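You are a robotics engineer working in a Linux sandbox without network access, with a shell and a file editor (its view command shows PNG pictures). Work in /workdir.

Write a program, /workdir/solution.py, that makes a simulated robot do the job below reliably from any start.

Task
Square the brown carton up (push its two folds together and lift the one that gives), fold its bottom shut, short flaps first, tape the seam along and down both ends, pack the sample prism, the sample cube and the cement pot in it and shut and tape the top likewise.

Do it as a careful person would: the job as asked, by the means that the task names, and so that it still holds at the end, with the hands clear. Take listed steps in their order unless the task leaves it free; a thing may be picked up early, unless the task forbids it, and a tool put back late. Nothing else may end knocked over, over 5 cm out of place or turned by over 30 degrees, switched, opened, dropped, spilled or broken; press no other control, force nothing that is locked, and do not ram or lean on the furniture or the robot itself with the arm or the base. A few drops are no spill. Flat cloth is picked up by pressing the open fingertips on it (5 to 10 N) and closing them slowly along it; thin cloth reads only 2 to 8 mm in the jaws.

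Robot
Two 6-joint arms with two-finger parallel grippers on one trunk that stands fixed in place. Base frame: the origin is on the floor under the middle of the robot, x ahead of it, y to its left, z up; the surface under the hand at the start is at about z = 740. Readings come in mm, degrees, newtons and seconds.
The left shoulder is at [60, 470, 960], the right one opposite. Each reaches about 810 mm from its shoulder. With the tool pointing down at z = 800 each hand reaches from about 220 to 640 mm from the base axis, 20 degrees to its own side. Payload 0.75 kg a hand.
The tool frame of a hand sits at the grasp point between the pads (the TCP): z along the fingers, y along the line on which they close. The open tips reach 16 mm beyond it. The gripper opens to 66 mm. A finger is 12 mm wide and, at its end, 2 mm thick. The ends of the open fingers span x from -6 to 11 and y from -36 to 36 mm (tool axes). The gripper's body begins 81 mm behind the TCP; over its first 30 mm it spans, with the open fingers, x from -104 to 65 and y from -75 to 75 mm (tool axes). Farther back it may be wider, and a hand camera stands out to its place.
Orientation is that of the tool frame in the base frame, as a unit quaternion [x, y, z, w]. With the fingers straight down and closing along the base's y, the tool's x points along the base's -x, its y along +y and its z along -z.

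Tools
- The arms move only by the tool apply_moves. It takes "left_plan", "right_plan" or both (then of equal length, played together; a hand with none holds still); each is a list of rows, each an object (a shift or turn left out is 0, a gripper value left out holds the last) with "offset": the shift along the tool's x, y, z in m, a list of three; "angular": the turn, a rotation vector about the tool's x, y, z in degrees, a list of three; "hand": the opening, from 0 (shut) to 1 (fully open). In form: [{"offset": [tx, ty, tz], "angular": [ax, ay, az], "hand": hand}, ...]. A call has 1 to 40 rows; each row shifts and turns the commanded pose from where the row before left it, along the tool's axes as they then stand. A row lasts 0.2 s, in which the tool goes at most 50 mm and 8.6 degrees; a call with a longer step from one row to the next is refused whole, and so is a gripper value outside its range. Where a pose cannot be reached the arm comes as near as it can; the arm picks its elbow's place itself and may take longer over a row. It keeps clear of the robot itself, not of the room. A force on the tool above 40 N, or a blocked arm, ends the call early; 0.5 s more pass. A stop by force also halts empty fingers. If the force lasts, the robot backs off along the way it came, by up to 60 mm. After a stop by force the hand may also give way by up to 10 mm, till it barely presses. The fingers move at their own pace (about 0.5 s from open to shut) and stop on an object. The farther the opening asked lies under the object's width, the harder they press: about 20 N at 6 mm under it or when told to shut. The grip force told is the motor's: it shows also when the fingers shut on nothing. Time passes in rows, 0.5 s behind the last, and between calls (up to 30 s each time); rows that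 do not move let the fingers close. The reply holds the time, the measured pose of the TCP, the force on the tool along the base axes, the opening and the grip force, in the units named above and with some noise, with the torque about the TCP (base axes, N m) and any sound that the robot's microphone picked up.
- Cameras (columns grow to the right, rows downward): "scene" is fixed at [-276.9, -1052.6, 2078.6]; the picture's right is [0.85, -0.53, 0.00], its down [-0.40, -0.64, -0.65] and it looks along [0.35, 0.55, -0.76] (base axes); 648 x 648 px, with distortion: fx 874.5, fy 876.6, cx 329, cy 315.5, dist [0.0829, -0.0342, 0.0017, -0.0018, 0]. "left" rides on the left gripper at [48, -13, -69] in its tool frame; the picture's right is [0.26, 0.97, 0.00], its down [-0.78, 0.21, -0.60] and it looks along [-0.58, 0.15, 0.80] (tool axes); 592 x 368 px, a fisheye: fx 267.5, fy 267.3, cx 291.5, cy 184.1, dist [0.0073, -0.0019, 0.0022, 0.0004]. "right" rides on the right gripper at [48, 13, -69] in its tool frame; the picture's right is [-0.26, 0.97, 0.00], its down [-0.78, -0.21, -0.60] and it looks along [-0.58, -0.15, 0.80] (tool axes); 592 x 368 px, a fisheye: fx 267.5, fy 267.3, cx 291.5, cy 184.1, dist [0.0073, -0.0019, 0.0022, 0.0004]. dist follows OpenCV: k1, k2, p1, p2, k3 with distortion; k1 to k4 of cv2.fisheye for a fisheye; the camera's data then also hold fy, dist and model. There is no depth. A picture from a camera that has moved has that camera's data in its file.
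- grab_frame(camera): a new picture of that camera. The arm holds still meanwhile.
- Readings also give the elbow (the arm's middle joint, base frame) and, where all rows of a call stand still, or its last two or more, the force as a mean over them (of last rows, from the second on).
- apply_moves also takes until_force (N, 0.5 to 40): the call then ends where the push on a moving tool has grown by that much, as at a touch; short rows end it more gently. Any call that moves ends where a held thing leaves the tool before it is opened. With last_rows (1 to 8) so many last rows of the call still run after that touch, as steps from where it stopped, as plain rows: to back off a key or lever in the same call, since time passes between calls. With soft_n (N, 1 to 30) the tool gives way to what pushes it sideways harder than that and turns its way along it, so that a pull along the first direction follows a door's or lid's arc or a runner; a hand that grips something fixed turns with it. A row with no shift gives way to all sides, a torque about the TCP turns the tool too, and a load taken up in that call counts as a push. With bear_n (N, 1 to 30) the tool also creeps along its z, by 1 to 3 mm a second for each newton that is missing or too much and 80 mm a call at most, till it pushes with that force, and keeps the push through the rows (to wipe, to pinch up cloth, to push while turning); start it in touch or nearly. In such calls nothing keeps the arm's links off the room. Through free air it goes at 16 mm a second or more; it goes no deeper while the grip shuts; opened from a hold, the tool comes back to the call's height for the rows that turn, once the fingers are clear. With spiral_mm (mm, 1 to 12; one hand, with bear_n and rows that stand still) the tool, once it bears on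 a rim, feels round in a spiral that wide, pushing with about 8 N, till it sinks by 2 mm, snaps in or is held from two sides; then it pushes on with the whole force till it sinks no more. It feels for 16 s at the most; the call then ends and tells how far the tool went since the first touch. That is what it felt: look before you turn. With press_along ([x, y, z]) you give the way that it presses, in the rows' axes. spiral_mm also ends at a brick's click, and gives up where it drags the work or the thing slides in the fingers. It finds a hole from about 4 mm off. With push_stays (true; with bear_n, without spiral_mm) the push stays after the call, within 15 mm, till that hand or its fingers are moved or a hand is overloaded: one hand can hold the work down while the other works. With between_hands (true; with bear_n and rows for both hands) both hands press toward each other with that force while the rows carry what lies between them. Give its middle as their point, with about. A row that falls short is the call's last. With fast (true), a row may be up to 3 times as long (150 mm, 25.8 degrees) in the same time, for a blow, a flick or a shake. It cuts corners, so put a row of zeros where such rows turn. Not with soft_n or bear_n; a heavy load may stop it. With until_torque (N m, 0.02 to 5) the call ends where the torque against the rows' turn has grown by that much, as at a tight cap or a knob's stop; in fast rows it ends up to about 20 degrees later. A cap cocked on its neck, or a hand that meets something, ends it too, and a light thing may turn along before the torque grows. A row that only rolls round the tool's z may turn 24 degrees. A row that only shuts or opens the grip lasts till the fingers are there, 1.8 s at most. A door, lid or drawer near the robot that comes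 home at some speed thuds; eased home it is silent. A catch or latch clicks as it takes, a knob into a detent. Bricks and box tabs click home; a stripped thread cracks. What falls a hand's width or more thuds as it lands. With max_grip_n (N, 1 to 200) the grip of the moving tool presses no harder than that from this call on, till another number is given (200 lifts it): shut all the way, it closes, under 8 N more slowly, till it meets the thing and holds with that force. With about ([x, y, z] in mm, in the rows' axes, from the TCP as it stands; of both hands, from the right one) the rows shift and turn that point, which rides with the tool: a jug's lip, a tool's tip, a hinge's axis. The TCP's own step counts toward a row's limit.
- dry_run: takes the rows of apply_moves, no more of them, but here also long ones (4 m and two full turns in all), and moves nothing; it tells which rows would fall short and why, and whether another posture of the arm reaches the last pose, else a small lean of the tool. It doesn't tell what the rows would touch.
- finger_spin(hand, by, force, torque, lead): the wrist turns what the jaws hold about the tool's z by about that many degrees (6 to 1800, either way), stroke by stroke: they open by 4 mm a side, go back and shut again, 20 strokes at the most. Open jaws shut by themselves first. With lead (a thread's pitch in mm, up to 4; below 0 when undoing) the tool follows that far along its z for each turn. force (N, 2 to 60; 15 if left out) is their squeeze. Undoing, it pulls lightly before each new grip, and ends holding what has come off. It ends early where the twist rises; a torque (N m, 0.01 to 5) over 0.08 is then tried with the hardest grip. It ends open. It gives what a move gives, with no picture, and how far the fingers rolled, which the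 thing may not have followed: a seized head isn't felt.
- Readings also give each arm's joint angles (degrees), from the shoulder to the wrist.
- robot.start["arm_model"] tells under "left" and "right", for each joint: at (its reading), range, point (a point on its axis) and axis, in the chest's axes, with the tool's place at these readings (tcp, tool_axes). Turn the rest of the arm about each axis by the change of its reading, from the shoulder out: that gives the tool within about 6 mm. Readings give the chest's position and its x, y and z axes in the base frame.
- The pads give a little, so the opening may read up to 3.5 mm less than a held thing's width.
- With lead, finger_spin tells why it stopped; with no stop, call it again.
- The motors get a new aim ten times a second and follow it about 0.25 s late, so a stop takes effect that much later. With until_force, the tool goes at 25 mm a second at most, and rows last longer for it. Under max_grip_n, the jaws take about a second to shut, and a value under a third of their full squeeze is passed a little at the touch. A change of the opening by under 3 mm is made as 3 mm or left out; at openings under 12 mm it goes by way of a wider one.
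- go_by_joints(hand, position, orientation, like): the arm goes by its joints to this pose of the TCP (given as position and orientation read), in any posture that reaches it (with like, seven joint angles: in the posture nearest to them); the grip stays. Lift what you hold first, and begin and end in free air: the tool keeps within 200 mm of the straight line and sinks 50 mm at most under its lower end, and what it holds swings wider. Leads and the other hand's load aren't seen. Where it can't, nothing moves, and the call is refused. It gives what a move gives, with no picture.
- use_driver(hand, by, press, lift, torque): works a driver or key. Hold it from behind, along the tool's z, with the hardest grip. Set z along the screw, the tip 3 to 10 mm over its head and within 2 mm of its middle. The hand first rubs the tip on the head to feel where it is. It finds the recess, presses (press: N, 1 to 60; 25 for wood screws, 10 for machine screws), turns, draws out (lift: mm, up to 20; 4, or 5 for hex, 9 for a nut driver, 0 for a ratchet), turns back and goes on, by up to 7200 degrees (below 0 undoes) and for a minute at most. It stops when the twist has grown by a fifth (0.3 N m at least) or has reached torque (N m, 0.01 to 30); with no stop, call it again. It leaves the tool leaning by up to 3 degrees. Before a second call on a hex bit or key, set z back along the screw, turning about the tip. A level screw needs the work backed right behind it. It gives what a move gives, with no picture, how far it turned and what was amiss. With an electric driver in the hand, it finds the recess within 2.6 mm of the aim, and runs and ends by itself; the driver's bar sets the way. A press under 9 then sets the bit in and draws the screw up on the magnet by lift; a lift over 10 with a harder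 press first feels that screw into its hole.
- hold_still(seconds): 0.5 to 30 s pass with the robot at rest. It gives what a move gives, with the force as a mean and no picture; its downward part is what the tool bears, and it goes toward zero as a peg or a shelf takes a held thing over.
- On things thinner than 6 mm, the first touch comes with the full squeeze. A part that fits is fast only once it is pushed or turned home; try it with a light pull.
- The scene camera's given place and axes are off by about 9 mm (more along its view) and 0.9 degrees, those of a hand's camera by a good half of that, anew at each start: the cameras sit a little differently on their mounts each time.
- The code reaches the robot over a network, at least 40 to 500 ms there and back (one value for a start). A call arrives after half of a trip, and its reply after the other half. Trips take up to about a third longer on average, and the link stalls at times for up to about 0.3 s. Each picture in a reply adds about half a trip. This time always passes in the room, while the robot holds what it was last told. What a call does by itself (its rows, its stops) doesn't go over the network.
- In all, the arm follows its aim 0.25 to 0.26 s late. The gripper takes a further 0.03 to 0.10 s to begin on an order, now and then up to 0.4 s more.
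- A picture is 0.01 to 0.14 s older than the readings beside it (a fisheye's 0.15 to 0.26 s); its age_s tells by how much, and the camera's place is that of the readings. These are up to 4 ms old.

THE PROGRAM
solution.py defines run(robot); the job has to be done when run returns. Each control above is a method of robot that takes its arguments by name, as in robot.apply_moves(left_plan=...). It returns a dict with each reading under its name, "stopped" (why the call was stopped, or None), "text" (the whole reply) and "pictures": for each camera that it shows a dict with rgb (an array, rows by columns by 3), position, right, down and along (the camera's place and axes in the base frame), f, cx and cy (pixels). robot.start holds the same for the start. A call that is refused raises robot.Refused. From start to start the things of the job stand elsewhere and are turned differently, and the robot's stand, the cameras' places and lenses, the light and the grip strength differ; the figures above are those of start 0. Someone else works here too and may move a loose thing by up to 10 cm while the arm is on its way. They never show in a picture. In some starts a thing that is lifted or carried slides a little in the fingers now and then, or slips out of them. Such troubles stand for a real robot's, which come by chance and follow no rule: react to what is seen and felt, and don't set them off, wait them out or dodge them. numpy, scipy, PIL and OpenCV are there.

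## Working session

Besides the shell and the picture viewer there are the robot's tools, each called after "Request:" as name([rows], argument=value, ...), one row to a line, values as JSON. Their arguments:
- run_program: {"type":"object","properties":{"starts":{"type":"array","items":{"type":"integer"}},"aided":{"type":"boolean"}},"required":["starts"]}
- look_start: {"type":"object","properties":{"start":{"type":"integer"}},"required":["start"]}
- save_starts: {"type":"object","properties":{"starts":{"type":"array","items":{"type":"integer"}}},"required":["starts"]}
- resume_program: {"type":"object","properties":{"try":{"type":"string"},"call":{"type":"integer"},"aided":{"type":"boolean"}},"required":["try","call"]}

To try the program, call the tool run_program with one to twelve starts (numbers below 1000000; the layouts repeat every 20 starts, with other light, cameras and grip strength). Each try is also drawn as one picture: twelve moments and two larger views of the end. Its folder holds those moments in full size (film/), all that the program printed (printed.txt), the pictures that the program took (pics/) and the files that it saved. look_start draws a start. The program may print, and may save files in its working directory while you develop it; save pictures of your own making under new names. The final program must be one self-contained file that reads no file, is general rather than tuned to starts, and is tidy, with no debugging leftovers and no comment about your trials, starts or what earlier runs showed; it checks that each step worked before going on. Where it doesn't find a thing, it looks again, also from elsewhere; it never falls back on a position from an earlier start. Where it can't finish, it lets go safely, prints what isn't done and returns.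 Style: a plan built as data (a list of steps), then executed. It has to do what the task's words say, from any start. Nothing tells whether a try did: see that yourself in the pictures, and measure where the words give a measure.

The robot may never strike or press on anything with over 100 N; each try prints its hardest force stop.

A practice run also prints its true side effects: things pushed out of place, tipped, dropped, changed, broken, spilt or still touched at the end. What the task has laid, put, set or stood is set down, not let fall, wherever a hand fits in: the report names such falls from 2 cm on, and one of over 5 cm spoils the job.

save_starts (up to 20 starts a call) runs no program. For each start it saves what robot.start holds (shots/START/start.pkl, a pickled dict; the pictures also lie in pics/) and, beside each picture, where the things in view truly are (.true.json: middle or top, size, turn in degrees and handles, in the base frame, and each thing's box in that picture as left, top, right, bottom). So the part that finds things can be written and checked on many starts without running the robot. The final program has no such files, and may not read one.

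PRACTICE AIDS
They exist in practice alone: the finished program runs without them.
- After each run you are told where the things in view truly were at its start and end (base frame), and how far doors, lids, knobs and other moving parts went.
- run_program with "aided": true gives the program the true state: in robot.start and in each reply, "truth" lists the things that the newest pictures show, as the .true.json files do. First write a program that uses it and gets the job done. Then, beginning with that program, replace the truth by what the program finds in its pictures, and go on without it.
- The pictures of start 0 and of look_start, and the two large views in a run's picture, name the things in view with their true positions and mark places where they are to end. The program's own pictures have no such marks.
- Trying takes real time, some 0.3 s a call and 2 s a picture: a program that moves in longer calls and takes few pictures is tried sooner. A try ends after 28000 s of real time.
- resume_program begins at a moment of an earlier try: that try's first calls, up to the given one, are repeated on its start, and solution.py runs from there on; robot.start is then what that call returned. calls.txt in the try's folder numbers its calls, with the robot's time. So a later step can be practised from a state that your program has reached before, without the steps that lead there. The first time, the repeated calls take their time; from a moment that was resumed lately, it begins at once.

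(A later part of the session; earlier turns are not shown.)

```bash
cd /workdir && wc src/* && cat src/g_carton.py
```

```text
   157    573   3997 src/a_head.py
   448   2738  22070 src/b_arm.py
   294   1879  14693 src/c_vision.py
   311   2211  16474 src/d_things.py
   198   1010   9325 src/e_job.py
   250   1541  11938 src/f_goods.py
   417   2821  22575 src/g_carton.py
   360   2372  17292 src/h_tape.py
   107    467   4310 src/z_plan.py
  2542  15612 122674 total
# -------------------------------------------------------------------------------------- carton

def find_carton(job):
    """Measures the carton when it is not known how its walls and flaps stand."""
    guesses = []
    for carton in filter(None, (job.carton, job.turning)):
        guesses.append(carton)
        if carton.stance == "lying":
            guesses += [carton._replace(shear=shear) for shear in (FLAT, 12, 24, 36, 50, 64, 78)]
        else:
            guesses += [carton._replace(upper=vec(long, short, long, short)) for long, short in
                        ((0, 0), (0, 22), (0, 45), (0, 65), (0, 85), (22, 90), (45, 90), (68, 90), (90, 90))]
    was_shut = (job.carton.upper == SHUT).all() and job.turning is None
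    views = job.look_round_carton(guesses=guesses)
    shut, job.turning = job.carton._replace(upper=SHUT), None
    if job.carton.upper[[NEAR, FAR]].min() > 70 or was_shut and not shut.shows_open(views, job.gun):
        job.carton = shut


def sheet_path(job):
    """Base poses through which the flat carton can slide to its spot, well clear of the gun."""
    start, goal = job.carton.base, job.spot("lying")
    middle = pose(HALF_WIDE * X)
    A, B = start @ middle, goal @ middle
    rim = [(u, v, 0) for u in np.linspace(-120, 290, 15) for v in (-142, -70, 0, 70, 142)]
    rated = []
    for left, early in itertools.product((0, 30, 60), (0, 0.5, 1)):
        via = pose(A[:3, 3] + (0.5 + early / 2) * (B[:3, 3] - A[:3, 3]) + left * Y, blend(A, B, 0.5 - early / 2)[:3, :3])
        path = [blend(P, Q, t) @ inv(middle) for P, Q in ((A, via), (via, B)) for t in (0.25, 0.5, 0.75, 1)]
        room = room_from([GUN.bounds(job.gun)], apply(np.array(path), rim)).min()
        rated.append((min(room, 15) - 0.03 * left - early, [start] + path))
    return max(rated, key=lambda r: r[0])[1]


def slide_grip(job, side, path, places):
    """A hand's poses with the fingertips at one of some places on the flat carton along a path; or None."""
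    arm, rated = job.arms[side], []
    for place, down in itertools.product(places, (88, 75, 62, 52, 43)):
        points = apply(np.array(path), [(*place, 10)])[:, 0]
        toward = unit((points.mean(0) - shoulder(side)) * (1, 1, 0))
        poses = np.array([pointing(point, toward, down) for point in points])
        q = arm.joints(poses)
        if max(map(arm.stretch, poses)) < REACH and easy(q).all() and points[:, 0].min() > job.edges[0] + 12:
            room = job.clearance(side, q, ignore=("carton", "table", "beyond")).min()
            rated.append((min(room, 15) + 0.2 * down - 0.03 * np.abs(place - places[0]).sum(), poses))
    return max(rated, key=lambda r: r[0], default=(0, None))[1]


def plan_slide(job):
    """The carton's next place and the hands' poses on the way; one hand alone draws it nearer without turning it."""
    path = sheet_path(job)
    grips = {side: slide_grip(job, side, path, grid(offsets, (0, -35, 35)))
             for side, offsets in (("left", (-85, -45, 0)), ("right", (250, 210, 170)))}
    if any(poses is None for poses in grips.values()):
        way = 0.6 * (apply(path[-1], HALF_WIDE * X) - apply(path[0], HALF_WIDE * X))
        path = [shifted(path[0], share * way) for share in np.linspace(0, 1, 5)]
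        ahead = HALF_WIDE * X + np.outer((90, 50, 20), unit(way) @ path[0][:3, :3])
        grips = {"right": slide_grip(job, "right", path, ahead[:, :2])}
    if grips["right"] is None:
        raise Trouble("the flat carton is out of reach")
    return path[-1], grips


def slide_into_place(job, slack=0):
    """Slides the flat carton to where both hands can work on it."""
    for _ in range(6):
        off = job.carton.base[:3, 3] - job.spot("lying")[:3, 3]
        if abs(off[0] - 2.5) < 7.5 + slack / 2 and abs(off[1]) < 12 + slack and gap(job.carton.base, job.spot("lying"))[1] < 2.5 + slack / 5:
            return
        above = (65 + 170 * sind(job.carton.shear)) * Z
        job.approach(lambda _: {side: shifted(poses[0], above) for side, poses in plan_slide(job)[1].items()})
        end, grips = plan_slide(job)
        job.move(**{side: [shifted(poses[0], 12 * Z)] for side, poses in grips.items()})
        grips = {side: pose((job.feel(side, poses[0]) - 1) * Z) @ poses for side, poses in grips.items()}
        job.move(speed=8, **{side: (poses[0], -7 * Z) for side, poses in grips.items()})
        job.move(speed=10, turn=3, **{side: [(B, 3.3 * unit(B[:3, 3] - A[:3, 3]) - 7 * Z) for A, B in zip(poses, poses[1:])]
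                                      for side, poses in grips.items()})
        job.move(speed=10, **{side: [(poses[-1], -3 * Z), shifted(poses[-1], 5 * Z), shifted(poses[-1], above + 20 * Z)]
                              for side, poses in grips.items()})
        job.carton = job.carton._replace(base=end)
        job.measure_carton(*grips)
    raise Trouble("the flat carton does not come to its place")


SQUEEZE_HEIGHTS = (9.7, 11.2, 8.2, 12.5)                # over the table, of the fingertip that is to lift the right fold
# The right wall's angle and the squeeze between the folds, in stages after each of which the lift is checked.
RAISING = (((5, 15), (10, 14), (15, 12), (20, 10)), ((30, 8), (40, 6)), ((50, 5), (60, 4), (70, 3), (78, 3)))
ASTRIDE = 33.0                                          # the opening of the fingers that bend the walls


def at_left_fold(carton, u, z):
    return pointing(apply(carton.base, (u, 0, z)), carton.along, 50, roll=-90)


def at_right_fold(carton, u, z, down=70):
    return pointing(apply(carton.base, (u, 0, z)), -carton.along, down, roll=90)


def on_arc(angle):
    """Where the right fold is, along and above the base, with the right wall raised by an angle."""
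    return 122 + 170 * cosd(angle), 4.5 + 170 * sind(angle)


def astride(carton, angle, above=0.0, back=0.0):
    """The right hand with one finger on the right wall, raised by an angle, and the other on the top."""
    down = 62 + max(angle - 90, 0) / 5
    u, z = 120 + 170 * cosd(angle) + BOARD, 2 * BOARD + 170 * sind(angle) + above
    u -= ASTRIDE * (sind(down) / 2 + cosd(down) * cosd(max(angle, down)) / sind(max(angle, down)))
    return at_right_fold(carton, u + back * cosd(down), z - ASTRIDE / 2 * cosd(down) + back * sind(down), down)


def come_to_folds(job):
    """Sets the left fingertips down at the left fold, and has the right hand wait over the right one."""
    def waiting(carton):
        return {"left": at_left_fold(carton, -150, 90), "right": astride(carton, carton.shear, back=100)}

    job.approach(waiting)
    job.move(left=at_left_fold(job.carton, -146, 14))
    job.settle("left", at_left_fold(job.carton, -134, 3))


def raise_fold(job, height):
    """Pushes the two folds together, lifts the right one and lets it sink back as far as it will."""
    carton = job.carton
    along, stop = carton.along, at_left_fold(carton, -122, 0)
    job.move(right=at_right_fold(carton, 312, 22))
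    height += job.feel("right", at_right_fold(carton, 306, 0))
    trim = job.settle("right", at_right_fold(carton, 299, height), axes=(0, 0, 1))
    pusher = shifted(at_right_fold(carton, 292, height), trim)
    job.move(speed=8, rest=2, left=(at_left_fold(carton, -122, 1), 2 * along), right=(pusher, -2 * along))
    job.move(speed=8, left=(stop, 2 * along - 6 * Z))
    job.move(speed=8, rest=3, left=(stop, 15 * along - 6 * Z), right=(pusher, -15 * along))
    log('  squeeze', height, apply(inv(carton.base), job.left.tip), apply(inv(carton.base), job.right.tip))  #dev
    for stage in RAISING:
        left, right = [], []
        for angle, force in stage:
            u, z = on_arc(angle)
            line = unit((u + 120) * along + (z - 4) * Z)
            left.append((stop, force * (line @ along) * along - 6 * Z))
            right.append((at_right_fold(carton, u, z, 70 - angle / 10), -force * line))
        job.move(speed=8, left=left, right=right)
        miss = norm(job.right.tip - job.left.tip) - norm(apply(right[-1][0], FINGERTIP) - apply(stop, FINGERTIP))
        log('  raised', angle, 'miss', miss, apply(inv(carton.base), job.left.tip), apply(inv(carton.base), job.right.tip), brief('right wall'))  #dev
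        if not -12 < miss < 10:
            break
    sinking = [at_right_fold(carton, *on_arc(lower), 70 - lower / 10) for lower in range(angle - 10, 20, -10)]
    job.move(speed=10, left=at_left_fold(carton, -126, 4), right=sinking + [at_right_fold(carton, 325, min(z, 70))])
    job.move(left=at_left_fold(carton, -150, 90), right=at_right_fold(carton, 325, 160))


def bend_walls(job):
    """Leads the raised fold on, far beyond square, so that the walls spring back to about square."""
    carton, along = job.carton, job.carton.along
    job.grip("right", ASTRIDE / 66)
    job.move(speed=8, left=[at_left_fold(carton, -122, 1), (at_left_fold(carton, -122, 0), 2 * along - 6 * Z)],
             right=[shifted(astride(carton, carton.shear, 0, back), 14 * along) for back in (30, 0)])
    job.move(speed=8, right=[(astride(carton, angle), -3 * along) for angle in np.linspace(carton.shear, 86, 8)])
    job.move(speed=8, rest=2, right=(astride(carton, 87), -3 * along - 10 * Z))
    trim = job.right.tool()[2, 3] - job.right.goal[2, 3]
    log('  astride', trim, apply(inv(carton.base), job.right.tip), brief('right wall'))  #dev
    job.move(speed=8, right=(astride(carton, 87, trim), -3 * along - 10 * Z))
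    job.move(speed=20, left=[at_left_fold(carton, u, z) for u, z in ((-140, 20), (-160, 100), (-260, 230))])
    job.move(speed=8, rest=5, right=[(astride(carton, angle, trim), -2 * along - force * Z)
                                     for angle, force in ((95, 9), (105, 6), (115, 4), (125, 3), (134, 3))])
    job.move(speed=8, right=[astride(carton, angle, trim + above) for angle, above in zip(range(125, 70, -10), (1, 1, 1, 1, 2, 9))])
    job.move(right=astride(carton, 70, 30, 50))


def open_carton(job):
    """Opens the flat carton so far that its right fold stays off the table."""
    for height in SQUEEZE_HEIGHTS:
        if job.carton.shear > 4.5:
            break
        slide_into_place(job)
        come_to_folds(job)
        raise_fold(job, height)
        job.carton = job.carton._replace(shear=24)
        find_carton(job)
    if job.carton.shear <= 4.5:
        raise Trouble("the right fold does not come up")


def square_up(job):
    """Makes the opened carton a tube that stands about square by itself."""
    if job.carton.stance == "lying" and job.carton.shear < 62:
        slide_into_place(job, 25)
        come_to_folds(job)
        bend_walls(job)
        job.carton = job.carton._replace(shear=75)
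        find_carton(job)
    if job.carton.shear < 62:
        raise Trouble("the carton has not stayed open")


def pinch(place, along, roll, down, spread=0, force=0, toe=0):
    """Both hands' poses and pushes with the fingertips on the short walls, to either side of a place."""
    return {side: (pointing(place + sign * (124 + spread) * along, spin(2, -sign * toe) @ (-sign * along), down, roll * sign),
                   -sign * force * along) for side, sign in SIGN.items()}


def before_pinch(carton, point, roll, down, toe):
    poses = pinch(apply(carton.frame, point) * (1, 1, 0) + 975 * Z, carton.along, roll, down, 55, toe=toe)
    return {side: T for side, (T, _) in poses.items()}


def turn_between_hands(job, point, rolls, down, opening, pivot, goal, toe=0):
    """Lifts the carton by a point on its short walls to a pivot (x, z), rolls it there and sets it down as `goal`."""
    def hands(*stops):
        legs = [pinch(place, along, roll, down, spread, force, toe) for place, along, roll, spread, force in stops]
        return {side: [leg[side] for leg in legs] for side in SIDES}

    job.approach(lambda carton: before_pinch(carton, point, rolls[0], down, toe), opening, wrist_up=True)
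    start, along, force = apply(job.carton.frame, point), job.carton.along, 9.5
    job.move(**hands((start, along, rolls[0], 40, 0)))
    job.measure_carton(*SIDES)
    start, along = apply(job.carton.frame, point), job.carton.along
    job.move(speed=6, rest=2, **hands(*[(start, along, rolls[0], *stop) for stop in ((12, 0), (0, 0), (0, force))]))
    log('  pinched', job.left.tip - start, job.right.tip - start)  #dev
    turn = goal.base[:3, :3] @ spin(0, rolls[0] - rolls[1]) @ job.carton.base[:3, :3].T
    end = goal.frame[:3, 3] + turn @ (start - job.carton.frame[:3, 3]) * (1, 0, 1)
    pivot = vec(pivot[0], (start[1] + end[1]) / 2, pivot[1])
    job.turning = goal
    rolling, lift = [(pivot, goal.along, roll, 0, force) for roll in np.linspace(*rolls, 4)], min(35, pivot[2] - start[2]) * Z
    carrying = (start + lift, along, rolls[0], 0, force), *rolling, (end + 0.8 * lift, goal.along, rolls[1], 0, force)
    job.move(speed=14, **hands(*carrying))
    log('  turned', job.left.tip - end, job.right.tip - end)  #dev
    job.move(speed=5, rest=2, **hands((end - 4 * Z, goal.along, rolls[1], 0, force)))
    job.move(speed=6, **hands((end - 4 * Z, goal.along, rolls[1], 0, 0), (end, goal.along, rolls[1], 25, 0)))
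    job.move(**hands((end + 190 * Z, goal.along, rolls[1], 50, 0)))
    job.carton, job.turning = goal, job.carton
    job.look_round_carton()
    job.turning = None


def stand_bottom_up(job):
    if job.carton.stance == "lying":
        point = vec(28 * cosd(job.carton.shear) / sind(job.carton.shear), 28, 0)
        turn_between_hands(job, point, (-90, 0), 0, 1, (350, 942), Carton(job.spot("bottom up"), "bottom up", 86))


def turn_upright(job):
    if job.carton.stance == "bottom up":
        goal = Carton(job.spot("upright"), "upright", 180 - SQUARE, OPEN, SHUT)
        turn_between_hands(job, -38 * Z, (-85, 95), 5, 0, (352, 915), goal)


def centre_carton(job):
    """Brings a standing carton that has been moved back to its spot: lifted and squared anew if bottom up, else slid."""
    def reachable(poses):
        return all(easy(job.arms[side].joints(T, wrist_up=True)) for side, T in poses.items())

    for _ in range(3):
        if job.carton_centred() and abs(job.carton.shear - 90) < 11:
            return
        if job.pressing:
            job.pressing = False
            job.move(speed=8, left=[(job.left.goal, -2 * Z), shifted(job.left.goal, 25 * Z), shifted(job.left.goal, 120 * Z)])
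            find_carton(job)
            continue
        stance = job.carton.stance
        height, lift, down, shear = {"bottom up": (28, 14, 0, SQUARE), "upright": (15, 0, 5, 180 - SQUARE)}[stance]
        goal = job.carton._replace(base=job.spot(stance), shear=shear)
        toe = next((toe for toe in range(0, 40, 4) if reachable(before_pinch(job.carton, height * Z, 0, down, toe))), 40)
        pivot = (goal.base[0, 3], goal.frame[2, 3] + height + lift)
        turn_between_hands(job, height * Z, (0, 0), down, int(stance == "bottom up" and toe == 0), pivot, goal, toe)


TOP, SEAM_FORCE = 57.3, 13.0                            # the shut flaps' height over the middle; what holds them
CREASE_ANGLES, CREASE_MOMENTS = (0, 12, 30, 60, 90, 160), vec(0, 200, 330, 420, 450, 500)    # N mm, of a long flap
# How a fingertip leads a flap: where on it, and with what heading (from the carton's x), dip and roll of the hand.
Stroke = namedtuple("Stroke", "flap offset radius bearing dips roll")
FOLD_LEFT = Stroke(LEFT, 0, 60, 0, (10, 58, 69, 85), 0)      # square to the flap at first, else the tips slide and the tube shears
FOLD_RIGHT = Stroke(RIGHT, 0, 60, 180, (10, 58, 69, 85), 0)
HOLD_LEFT = Stroke(LEFT, 42, 40, 0, (33, 33, 33, 33), 0)
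FOLD_NEAR = Stroke(NEAR, 10, 66, 70, (33, 45, 45, 45), 90)
FOLD_FAR = Stroke(FAR, -10, 56, 210, (50, 50, 50, 50), 0)
EASE_FAR = FOLD_FAR._replace(offset=0, radius=74)       # takes less force, for a carton that is not pushed back


def on_flap(job, side, stroke, angle, force=0.0, away=0.0, above=0.0):
    """The pose that has a fingertip on a flap at an angle, and a push that folds the flap on."""
    flap = job.carton.flap_frame(stroke.flap, angle)
    point = apply(flap, (stroke.offset, -3.3 - away, stroke.radius)) + above * Z
    bearing, dip = yaw_of(job.carton.base) + stroke.bearing, np.interp(angle, (0, 90, 130, 160), stroke.dips)
    T = job.arms[side].within_reach(lambda turn: pointing(point, heading(bearing - turn), dip, stroke.roll))
    return T, force * flap[:3, 1]


def come_to_flaps(job, **strokes):
    """Brings shut fingertips to just outside standing flaps."""
    job.approach_at_spot(lambda _: {side: on_flap(job, side, stroke, 0, away=55, above=45)[0] for side, stroke in strokes.items()})
    job.move(**{side: [on_flap(job, side, stroke, 0, away=away)[0] for away in (40, 14)] for side, stroke in strokes.items()})


def fold(job, angles, **strokes):
    """Leads flaps through angles; each hand pushes as much more or less as it takes to keep up."""
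    extra = dict.fromkeys(strokes, 0.0)
    for angle in angles:
        for _ in range(4):
            aims = {side: on_flap(job, side, stroke, angle, 1) for side, stroke in strokes.items()}
            forces = {side: np.interp(angle, CREASE_ANGLES, CREASE_MOMENTS) * (0.7 if stroke.flap % 2 else 1) / stroke.radius
                      for side, stroke in strokes.items()}
            job.move(speed=9, **{side: (T, max(forces[side] + extra[side], 0) * normal) for side, (T, normal) in aims.items()})
            lags = {side: (apply(T, FINGERTIP) - job.arms[side].tip) @ normal for side, (T, normal) in aims.items()}
            log('  fold', angle, *[f"{s[0]} lag {lags[s]:.1f} f {forces[s] + extra[s]:.1f} e {job.arms[s].tip - apply(aims[s][0], FINGERTIP)}" for s in aims], *flaps('top' if job.carton.stance == 'upright' else 'bottom'), brief('brown carton'))  #dev
            for side, (_, normal) in aims.items():
                extra[side] = np.clip(extra[side] + 0.6 * lags[side] / (job.arms[side].compliance(normal) + 0.7), -3, 4.5)
            if max(lags.values()) > 14:
                if angle > FAR_ENOUGH:
                    return
                raise Trouble(f"a flap does not fold to {angle} degrees")
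            if max(lags.values()) < 4.5:
                break


def let_spring_back(job, **strokes):
    job.move(speed=12, **{side: [on_flap(job, side, stroke, angle)[0] for angle in (130, 110, 90, 70, 50)]
                          for side, stroke in strokes.items()})
    job.move(**{side: on_flap(job, side, stroke, 0, away=50, above=70)[0] for side, stroke in strokes.items()})


def set_flaps(job, angle, *flaps):
    upper = job.carton.upper.copy()
    upper[list(flaps)] = angle
    job.carton = job.carton._replace(upper=upper)


def hold_seam(job):
    """Slides the left fingertips from the near flap onto the seam, so that they hold both long flaps alone."""
    job.move(speed=6, right=on_flap(job, "right", FOLD_FAR, 90, 11))
    set_flaps(job, 90, NEAR, FAR)
    job.carton = job.carton._replace(shear=SQUARE if job.carton.stance == "bottom up" else 180 - SQUARE)
    with suppress(Trouble):
        job.measure_carton(*SIDES)
    across, ahead, nudge = FOLD_NEAR._replace(radius=92.5), job.carton.frame[:3, 1], 0.7
    job.move(speed=5, left=on_flap(job, "left", FOLD_NEAR, 84, 5))
    for angle, force in ((85, 4), (90, SEAM_FORCE)):
        T, push = on_flap(job, "left", across, angle, force)
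        for _ in range(5):
            job.move(speed=5, left=(T, push + nudge * ahead))
            log('  crossing', nudge, apply(inv(job.carton.frame), job.left.tip))  #dev
            short = (apply(T, FINGERTIP) - job.left.tip) @ ahead
            if short < 3:
                break
            nudge += min(0.15 * short, 1)
        nudge = min(nudge, 0.7) + np.clip(0.15 * short, -1.2, 0)
    job.move(speed=5, left=(T, push))
    job.move(speed=8, right=on_flap(job, "right", FOLD_FAR, 65)[0])
    job.shift("right", 70 * Z + 80 * job.carton.along)
    job.grip("right", 1)
    views = job.look_round_carton(("right",))
    tip = apply(inv(job.carton.frame), job.left.tip)
    log('  held', tip)  #dev
    if tip[2] > TOP + 7 or job.carton.shows_open(views, job.gun):
        raise Trouble("the long flaps are not held shut")
    job.pressing = True


def press_seam(job):
    """Sets the left fingertips on the seam of long flaps that tape holds already."""
    across = FOLD_NEAR._replace(radius=88)
    job.approach_at_spot(lambda _: {"left": on_flap(job, "left", across, 90, above=70)[0]})
    trim = job.settle("left", on_flap(job, "left", across, 90, above=14)[0], axes=(1, 1, 0))
    T, push = on_flap(job, "left", across, 90, SEAM_FORCE)
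    job.move(speed=5, left=[shifted(T, trim), (T, push)])
    job.pressing = True


SHORT_ANGLES, LONG_ANGLES = (0, 15, 30, 45, 60, 75, 90), (0, 8, 16, 24, 32, 42, 54, 66, 78, 88)
OVER_ANGLES, FAR_ENOUGH = (105, 120, 135, 146, 152, 152), 135


def short_flaps_in(job):
    return job.carton.upper[[LEFT, RIGHT]].min() > 72


def shut_long_flaps(job):
    if job.pressing:
        return
    if (job.carton.upper == SHUT).all():
        return press_seam(job)
    come_to_flaps(job, left=FOLD_NEAR, right=FOLD_FAR)
    fold(job, LONG_ANGLES, left=FOLD_NEAR, right=FOLD_FAR)
    hold_seam(job)


def shut_bottom(job):
    """The empty carton slides easily, so opposite flaps are folded together; the short ones far in, so that they stay."""
    if not short_flaps_in(job):
        come_to_flaps(job, left=FOLD_LEFT, right=FOLD_RIGHT)
        fold(job, SHORT_ANGLES + OVER_ANGLES, left=FOLD_LEFT, right=FOLD_RIGHT)
        let_spring_back(job, left=FOLD_LEFT, right=FOLD_RIGHT)
        set_flaps(job, 90, LEFT, RIGHT)
    shut_long_flaps(job)


def shut_top(job):
    """The goods leave room to fold only the right short flap far in; the left one is held till the far flap lies on it."""
    if short_flaps_in(job):
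        return shut_long_flaps(job)
    come_to_flaps(job, left=HOLD_LEFT, right=FOLD_RIGHT)
    fold(job, SHORT_ANGLES, left=HOLD_LEFT, right=FOLD_RIGHT)
    job.move(speed=5, left=on_flap(job, "left", HOLD_LEFT, 92, 8))
    fold(job, OVER_ANGLES, right=FOLD_RIGHT)
    let_spring_back(job, right=FOLD_RIGHT)
    set_flaps(job, 90, LEFT, RIGHT)
    come_to_flaps(job, right=EASE_FAR)
    job.move(speed=5, left=(job.left.goal, 2 * job.carton.frame[:3, 1] - 12 * Z))
    fold(job, LONG_ANGLES, right=EASE_FAR)
    job.move(speed=5, right=[on_flap(job, "right", FOLD_FAR, 88, 7), on_flap(job, "right", FOLD_FAR, 90, 11)])
    job.move(speed=5, left=(job.left.goal, -3 * Z))
    job.shift("left", 15 * Z, 115 * Z - 60 * job.carton.along, speed=15)
    set_flaps(job, 90, FAR)
    come_to_flaps(job, left=FOLD_NEAR)
    fold(job, LONG_ANGLES, left=FOLD_NEAR)
    hold_seam(job)
```

```bash
cd /workdir && cat src/f_goods.py && cat src/z_plan.py
```

```text
# --------------------------------------------------------------------------------------- goods

LIFT_REACH = {PRISM.name: 520, CUBE.name: 610, POT.name: 630}   # from the left shoulder
PAD_POINT = vec(2, 0, 0)


def reach_of(place):
    return norm(place[..., :2, 3] - shoulder("left")[:2])


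def footprint(good, place):
    """Points round a good's foot, for one pose or many."""
    a, b = good.half[:2]
    if good is POT:
        return apply(place, [a * heading(angle) for angle in range(0, 360, 30)])
    return apply(place, [(u, v, 0) for u in np.linspace(-a, a, int(a / 12) + 1) for v in (-b, 0, b)])


def room_from(boxes, points):
    """How far each set of points stays from all the boxes."""
    return np.min([box_distance(*box, points).min(-1) for box in boxes] + [np.full(points.shape[:-2], 1e3)], 0)


def other_things(job, good):
    return [box for name, box in job.obstacles().items() if name in ("carton", "gun", *job.places) and name != good.name]


def pull_of(good, place):
    """The shift that brings a good near enough to be lifted."""
    excess = reach_of(place) - LIFT_REACH[good.name]
    return unit((shoulder("left") - place[:3, 3]) * (1, 1, 0)) * (excess + 20) * (excess > 0)


def lane_of(good, place):
    """Boxes that cover a good's way as it is pulled in."""
    return [good.solid.bounds(shifted(place, t * pull_of(good, place))) for t in np.linspace(0, 1, 8)]


def working_room(job):
    """Boxes on the table that the carton and the hands at its ends will need."""
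    x = job.spot("upright")[0, 3]
    boxes = [(pose((x, 100, TABLE)), vec(62, 125, 50)), (pose((x, -200, TABLE)), vec(190, 285, 50))]
    return boxes + [Carton(base).bounds for base in sheet_path(job)]


def free_spot(job, good, place, avoid):
    """The spot nearest to a place at which a good can be set down and taken again, outside boxes to avoid if there is any."""
    turns = range(-90, 90, 15) if good is PRISM else (0,)
    x = grid(range(220, 660, 10), range(60, 400, 10), turns)
    bearing = atand(x[:, 1] - shoulder("left")[1], x[:, 0] - shoulder("left")[0])
    spots = pose(x * (1, 1, 0) + TABLE * Z, spin(2, bearing + x[:, 2]))
    spots = spots[(reach_of(spots) > 290) & (reach_of(spots) < LIFT_REACH[good.name] - 12)]
    points = footprint(good, spots)
    edge = np.minimum(points[..., 0].min(1) - max(job.edges[0], PLATFORM_FRONT + 40), job.edges[1] - points[..., 1].max(1))
    shortfall = 30 * np.maximum(0, 32 - room_from(other_things(job, good), points)) + 30 * np.maximum(0, 18 - edge)
    for weight, boxes in avoid:
        shortfall += weight * np.clip(14 - room_from(boxes, points), 0, 60)
    return spots[np.argmin(shortfall + 0.1 * norm(spots[:, :3, 3] - place[:3, 3]))]


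def grasps_of(job, good, lean):
    """Poses in which the left hand can take a good, the best first."""
    place, arm, rated = job.places[good.name], job.left, []
    outward = unit((place[:3, 3] - shoulder("left")) * (1, 1, 0))
    for turn in range(0, 360, {PRISM.name: 180, CUBE.name: 90, POT.name: 30}[good.name]):
        toward, top = heading(yaw_of(place) + turn), place[:3, 3] + (2 * good.half[2] - 4) * Z
        try:
            T = arm.within_reach(lambda angle: pointing(top, toward, 90 - angle, at=PAD_POINT), lean)
        except Trouble:
            continue
        q = arm.joints(T)
        if easy(q) and toward @ outward > -0.35:
            room = job.clearance("left", q, ignore=(good.name, "table", "beyond"))
            rated.append((min(room, 12) + 4 * toward @ outward - 60 * T[2, 2] - 0.008 * gap(T, arm.goal)[1], T))
    if not rated:
        raise Trouble(f"the {good.name} is out of reach")
    return max(rated, key=lambda r: r[0])[1]


def look_again(job, good, reach=14, least=0.58):
    """Tells whether the left camera shows a good about where it is thought to lie; if not, searches for it."""
    before = job.places[good.name]
    place, found = fit_on_table([job.look("left")], good.solid, before, reach, close=True)
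    truth_place(good.name, place, found)  #dev
    if found.share > least and found.count >= 14 and gap(before, place)[0] < 0.75 * reach:
        job.places[good.name] = place
        return True
    job.find_goods([good])
    return False


def hover_over(job, good, target):
    """Takes the left hand over target(), a pose that depends on the good's place, till the good is seen to stay."""
    for least in (0.58, 0.5, 0.42, 0.35):
        job.travel("left", shifted(target(), -65 * target()[:3, 2]))
        if look_again(job, good, least=least) and gap(target(), job.left.goal)[1] < 35:
            return target()
    raise Trouble(f"the {good.name} does not stay in its place")


def pull_in(job, good):
    """Draws a good that is too far out to be lifted toward the arm, with the fingertips on its top."""
    def on_top(part=0.0, above=0.0):
        place = job.places[good.name]
        pull = pull_of(good, place)
        outward = unit((place[:3, 3] - shoulder("left")) * (1, 1, 0))
        point = place[:3, 3] + (2 * good.half[2] + above) * Z + 5 * outward + part * pull
        return job.left.within_reach(lambda lean: pointing(point, outward, 88 - lean))

    job.grip("left", 0)
    hover_over(job, good, on_top)
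    pull = pull_of(good, job.places[good.name])
    trim = job.settle("left", on_top(0, 8), axes=(1, 1, 0))
    job.move(speed=8, left=(shifted(on_top(), trim), -8 * Z))
    job.move(speed=8, left=[(shifted(on_top(part), trim), 3.5 * unit(pull) - 8 * Z) for part in np.linspace(0, 1, 6)])
    job.move(speed=8, left=[on_top(1), on_top(1, 70)])
    job.places[good.name] = shifted(job.places[good.name], pull)
    look_again(job, good, 28)


def take(job, good, lean=0):
    """Lifts a good with the left hand."""
    arm = job.left
    job.grip("left", 1)
    T = hover_over(job, good, lambda: grasps_of(job, good, lean))
    if reach_of(job.places[good.name]) > LIFT_REACH[good.name] + 15:
        raise Trouble(f"the {good.name} lies too far out to be lifted")
    trim = job.settle("left", shifted(T, -26 * T[:3, 2]))
    place, found = fit_on_table([job.look("left")], good.solid, job.places[good.name], 14, close=True)
    truth_place(good.name, place, found)  #dev
    if found.share < 0.35 or (np.abs(apply(inv(job.places[good.name]), place[:3, 3])) > 3 + good.half / 4).any():
        raise Trouble(f"the {good.name} is no longer under the hand")
    job.settle("left", shifted(T, trim))
    job.grip("left", 0)
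    if abs(job.grip("left", 0) - 2 * good.half[1] + 2) > 5:
        raise Trouble(f"the hand has missed the {good.name}")
    hold = inv(arm.tool()) @ job.places.pop(good.name)
    job.holds["left"] = (good, hold)
    centres = apply(hold, [(u, 0, good.half[2]) for u in span(good.half[0] - good.half[1], 30)])
    arm.load, arm.cargo = (good.weight, centres.mean(0)), np.column_stack([centres, [1.3 * good.half[1]] * len(centres)])
    job.shift("left", 80 * Z, speed=12)
    truth_hold(job, good)  #dev


def release(job, T):
    """Lowers the left hand to T, where what it holds stands, and lets go gently."""
    arm = job.left
    trim = job.settle("left", shifted(T, 14 * Z))
    job.move(speed=4, left=shifted(T, trim - 2 * Z))
    arm.load = (0.0, NONE)
    job.move(rest=2, left=shifted(T, trim - 2 * Z))
    for opening in np.linspace(arm.width / 66 + 0.1, 1, 3):
        job.grip("left", min(opening, 1))
    job.forget_hold("left")


def put_down(job, spot):
    """Carries the held good to a place on the table."""
    good, hold = job.holds["left"]
    log('  aside', good.name, spot[:2, 3], yaw_of(spot))  #dev
    targets = [spot @ pose(NONE, spin(2, turn)) @ inv(hold) for turn in range(0, 360, 180 if good is PRISM else 90)]
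    outward = unit((spot[:3, 3] - shoulder("left")) * (1, 1, 0))
    T = min(targets, key=lambda T: T[:3, 0] @ outward)
    T = job.left.within_reach(lambda lean: turned(T, np.cross(outward, Z), lean, spot[:3, 3]))
    job.travel("left", shifted(T, 80 * Z))
    release(job, T)
    job.places[good.name] = level(*(T @ hold)[:2, 3], TABLE, yaw_of(T @ hold))
    job.shift("left", -70 * T[:3, 2])
    look_again(job, good)


def arrange(job, goods, needed):
    """Brings goods within lifting reach, and all goods out of the needed boxes."""
    for _ in range(12):
        lying = [good for good in GOODS if good.name in job.places]
        far = [good for good in lying if pull_of(good, job.places[good.name]).any()]
        lanes = {good.name: lane_of(good, job.places[good.name]) for good in far}

        def within(boxes, good, margin):
            return room_from(boxes, footprint(good, job.places[good.name])) < margin

        def lanes_but(good):
            return [box for name, lane in lanes.items() if name != good.name for box in lane]

        wanted = [good for good in far if good.name in [g.name for g in goods] or within(needed, good, 0)]
        free = [good for good in far if not any(within(lanes[good.name], other, 8) for other in lying if other is not good)]
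        near = [good for good in lying if good.name not in lanes]
        blocking = [good for good in near if wanted and within(lanes_but(good), good, 8)]
        in_the_way = [good for good in near if within(needed, good, 0)]
        if wanted and free:
            pull_in(job, free[0])
        elif blocking or in_the_way:
            good = max(blocking or in_the_way, key=lambda g: g.half[0])
            spot = free_spot(job, good, job.places[good.name], [(10, lanes_but(good)), (2, needed)])
            take(job, good)
            put_down(job, spot)
        elif wanted:
            pull_in(job, min(wanted, key=lambda g: reach_of(job.places[g.name])))
        else:
            return
    raise Trouble("the goods cannot be brought out of the way")


def make_room(job):
    arrange(job, GOODS, working_room(job))
    job.go_home("left")


# Where each good goes: along and across the carton, and the hand's lean along and across it.
BERTHS = {PRISM.name: (-28, 44.5, 0, 24), CUBE.name: (18, -6, 10, 0), POT.name: (-44, -4, 0, 0)}
FLOOR = TABLE + 2 * BOARD


def pack(job, good):
    """Sets a good down in the carton; the prism by the far wall, which takes a hand that leans."""
    along, across, lean, tilt = BERTHS[good.name]
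    if good.name in job.packed:
        return

    def inside(above, part=1.0):
        base = job.carton.base

        def hand(angle):
            T = turned(pointing(NONE, base[:3, 0], 90 - angle), base[:3, 0], tilt, NONE)
            lowest = footprint(good, T @ hold)[:, 2].min()
            middle = apply(T @ hold, good.half[2] * Z)
            return shifted(T, (apply(base, (along, across * part, 0)) - middle) * (1, 1, 0) + (FLOOR + above - lowest) * Z)

        return job.left.within_reach(hand, lean)

    arrange(job, [good], [])
    take(job, good, lean)
    T, hold = job.left.goal, job.holds["left"][1]
    job.travel("left", shifted(T, (1010 - T[2, 3]) * Z + unit(shoulder("left") - T[:3, 3]) * (1, 1, 0) * max(0, reach_of(T) - 490)))
    job.approach_at_spot(lambda _: {"left": inside(225, 0.65)}, None)
    job.move(speed=15, left=[inside(160, 0.65), inside(105), inside(40)])
    T = inside(0)
    release(job, T)
    job.move(speed=12, left=[shifted(T, -38 * T[:3, 2]), inside(95, 0.8), inside(215, 0.65)])
    berth = level(*apply(T @ hold, good.half[2] * Z)[:2], FLOOR, yaw_of(T @ hold))
    view = job.look_at("left", berth[:3, 3], apply(job.carton.base, (-30, -10, 290)))
    top = apply(berth, grid(span(0.6, 0.2), span(0.6, 0.2), (2,)) * good.half)
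    uv = view.project(top[view.sees(top)])
    shown = view.sample("red", uv) > 0.08 if good is POT else view.sample("brown", uv) < 0.075
    truth_place(good.name, berth); log('   shown', len(uv), np.mean(shown), np.median(view.sample("brown", uv)), np.median(view.sample("red", uv)))  #dev
    if shown.sum() < 0.6 * len(uv):
        raise Trouble(f"the {good.name} is not seen at its place in the carton")
    job.packed[good.name] = inv(job.carton.base) @ berth


# ---------------------------------------------------------------------------------------- plan

# After trouble in a step the robot regroups and goes on from the step named as `again`, or from the same one.
# A step that finds its work done passes.
Step = namedtuple("Step", "name action arguments again", defaults=((), None))
PLAN = [
    Step("calibrate", calibrate),
    Step("survey", survey),
    Step("make room", make_room),
    Step("open", open_carton),
    Step("square", square_up, again="open"),
    Step("stand", stand_bottom_up, again="open"),
    Step("centre bottom", centre_carton),
    Step("shut bottom", shut_bottom, again="centre bottom"),
    Step("take gun", take_gun, again="centre bottom"),
    Step("tape bottom", tape_seam, again="centre bottom"),
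    Step("gun back", put_gun_back),
    Step("check bottom", check_tape, again="centre bottom"),
    Step("turn upright", turn_upright),
    Step("centre top", centre_carton),
    Step("pack prism", pack, (PRISM,), again="centre top"),
    Step("pack cube", pack, (CUBE,), again="centre top"),
    Step("pack pot", pack, (POT,), again="centre top"),
    Step("shut top", shut_top, again="centre top"),
    Step("take gun again", take_gun, again="centre top"),
    Step("tape top", tape_seam, again="centre top"),
    Step("gun back again", put_gun_back),
    Step("check top", check_tape, again="centre top"),
    Step("hands clear", Job.go_home),
]
TRIES = 5
FAULTS = (Trouble, ValueError, ArithmeticError, LookupError)


def withdraw(job, side):
    """Draws a hand back from whatever it is at, and up."""
    arm = job.arms[side]
    with suppress(Trouble):
        job.move(speed=5, **{side: arm.goal})
    if side not in job.holds and arm.width > 5:
        job.grip(side, 1)
    for _ in range(3):
        back, up = -45 * arm.goal[:3, 2], 60 * Z
        ways = ((up, up / 2 + back), (up,), (back,)) if back[2] > 20 else ((back, up), (back,), (up,))
        for steps in ways if job.clearance(side, arm.aim) < 20 else ():
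            with suppress(Trouble):
                job.shift(side, *steps, speed=12)
                break


def let_go(job):
    """Sets down what the hands still hold and takes them out of the way, but for one that holds the seam."""
    job.call("hold_still", seconds=2)
    for side in [side for side in job.holds if job.arms[side].width < 10]:
        job.forget_hold(side)
    log('  let go', job.pressing, job.carton and apply(inv(job.carton.frame), job.left.tip))  #dev
    if job.pressing and abs(apply(inv(job.carton.frame), job.left.tip)[2] - TOP) > 9:
        job.pressing = False
        job.relax("left")
    free = SIDES[job.pressing:]
    for side in free:
        withdraw(job, side)
    if "left" in job.holds:
        good, hold = job.holds["left"]
        put_down(job, free_spot(job, good, job.left.goal @ hold, [(2, working_room(job))]))
    if "right" in job.holds:
        lay_gun_down(job)
    job.go_home(*free)


def regroup(job):
    """Frees the hands after trouble, and finds again what may have moved."""
    let_go(job)
    if job.gun_home is None:
        return
    if not job.pressing:
        find_carton(job)
        lost = [good for good in GOODS if good.name not in job.places and good.name not in job.packed]
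        if lost:
            job.find_goods(lost)


def run(robot):
    job, troubles, names = Job(robot), Counter(), [step.name for step in PLAN]
    number, done, upset = 0, 0, False
    while number < len(PLAN) and max(troubles.values(), default=0) < TRIES:
        step = PLAN[number]
        if skip_step(job, number, step): number += 1; continue  #dev
        try:
            if upset:
                regroup(job)
                upset = False
            step.action(job, *step.arguments)
            number += 1
            done = max(done, number)
        except FAULTS as trouble:
            log('TROUBLE', trouble if isinstance(trouble, Trouble) else traceback.format_exc())  #dev
            print(f"{step.name}: {trouble}")
            troubles[step.name] += 1
            if step.again and not upset:
                number = names.index(step.again)
            upset = True
    if number < len(PLAN):
        job.pressing = False
        with suppress(*FAULTS):
            let_go(job)
        print("not done:", "; ".join(names[done:]))
```

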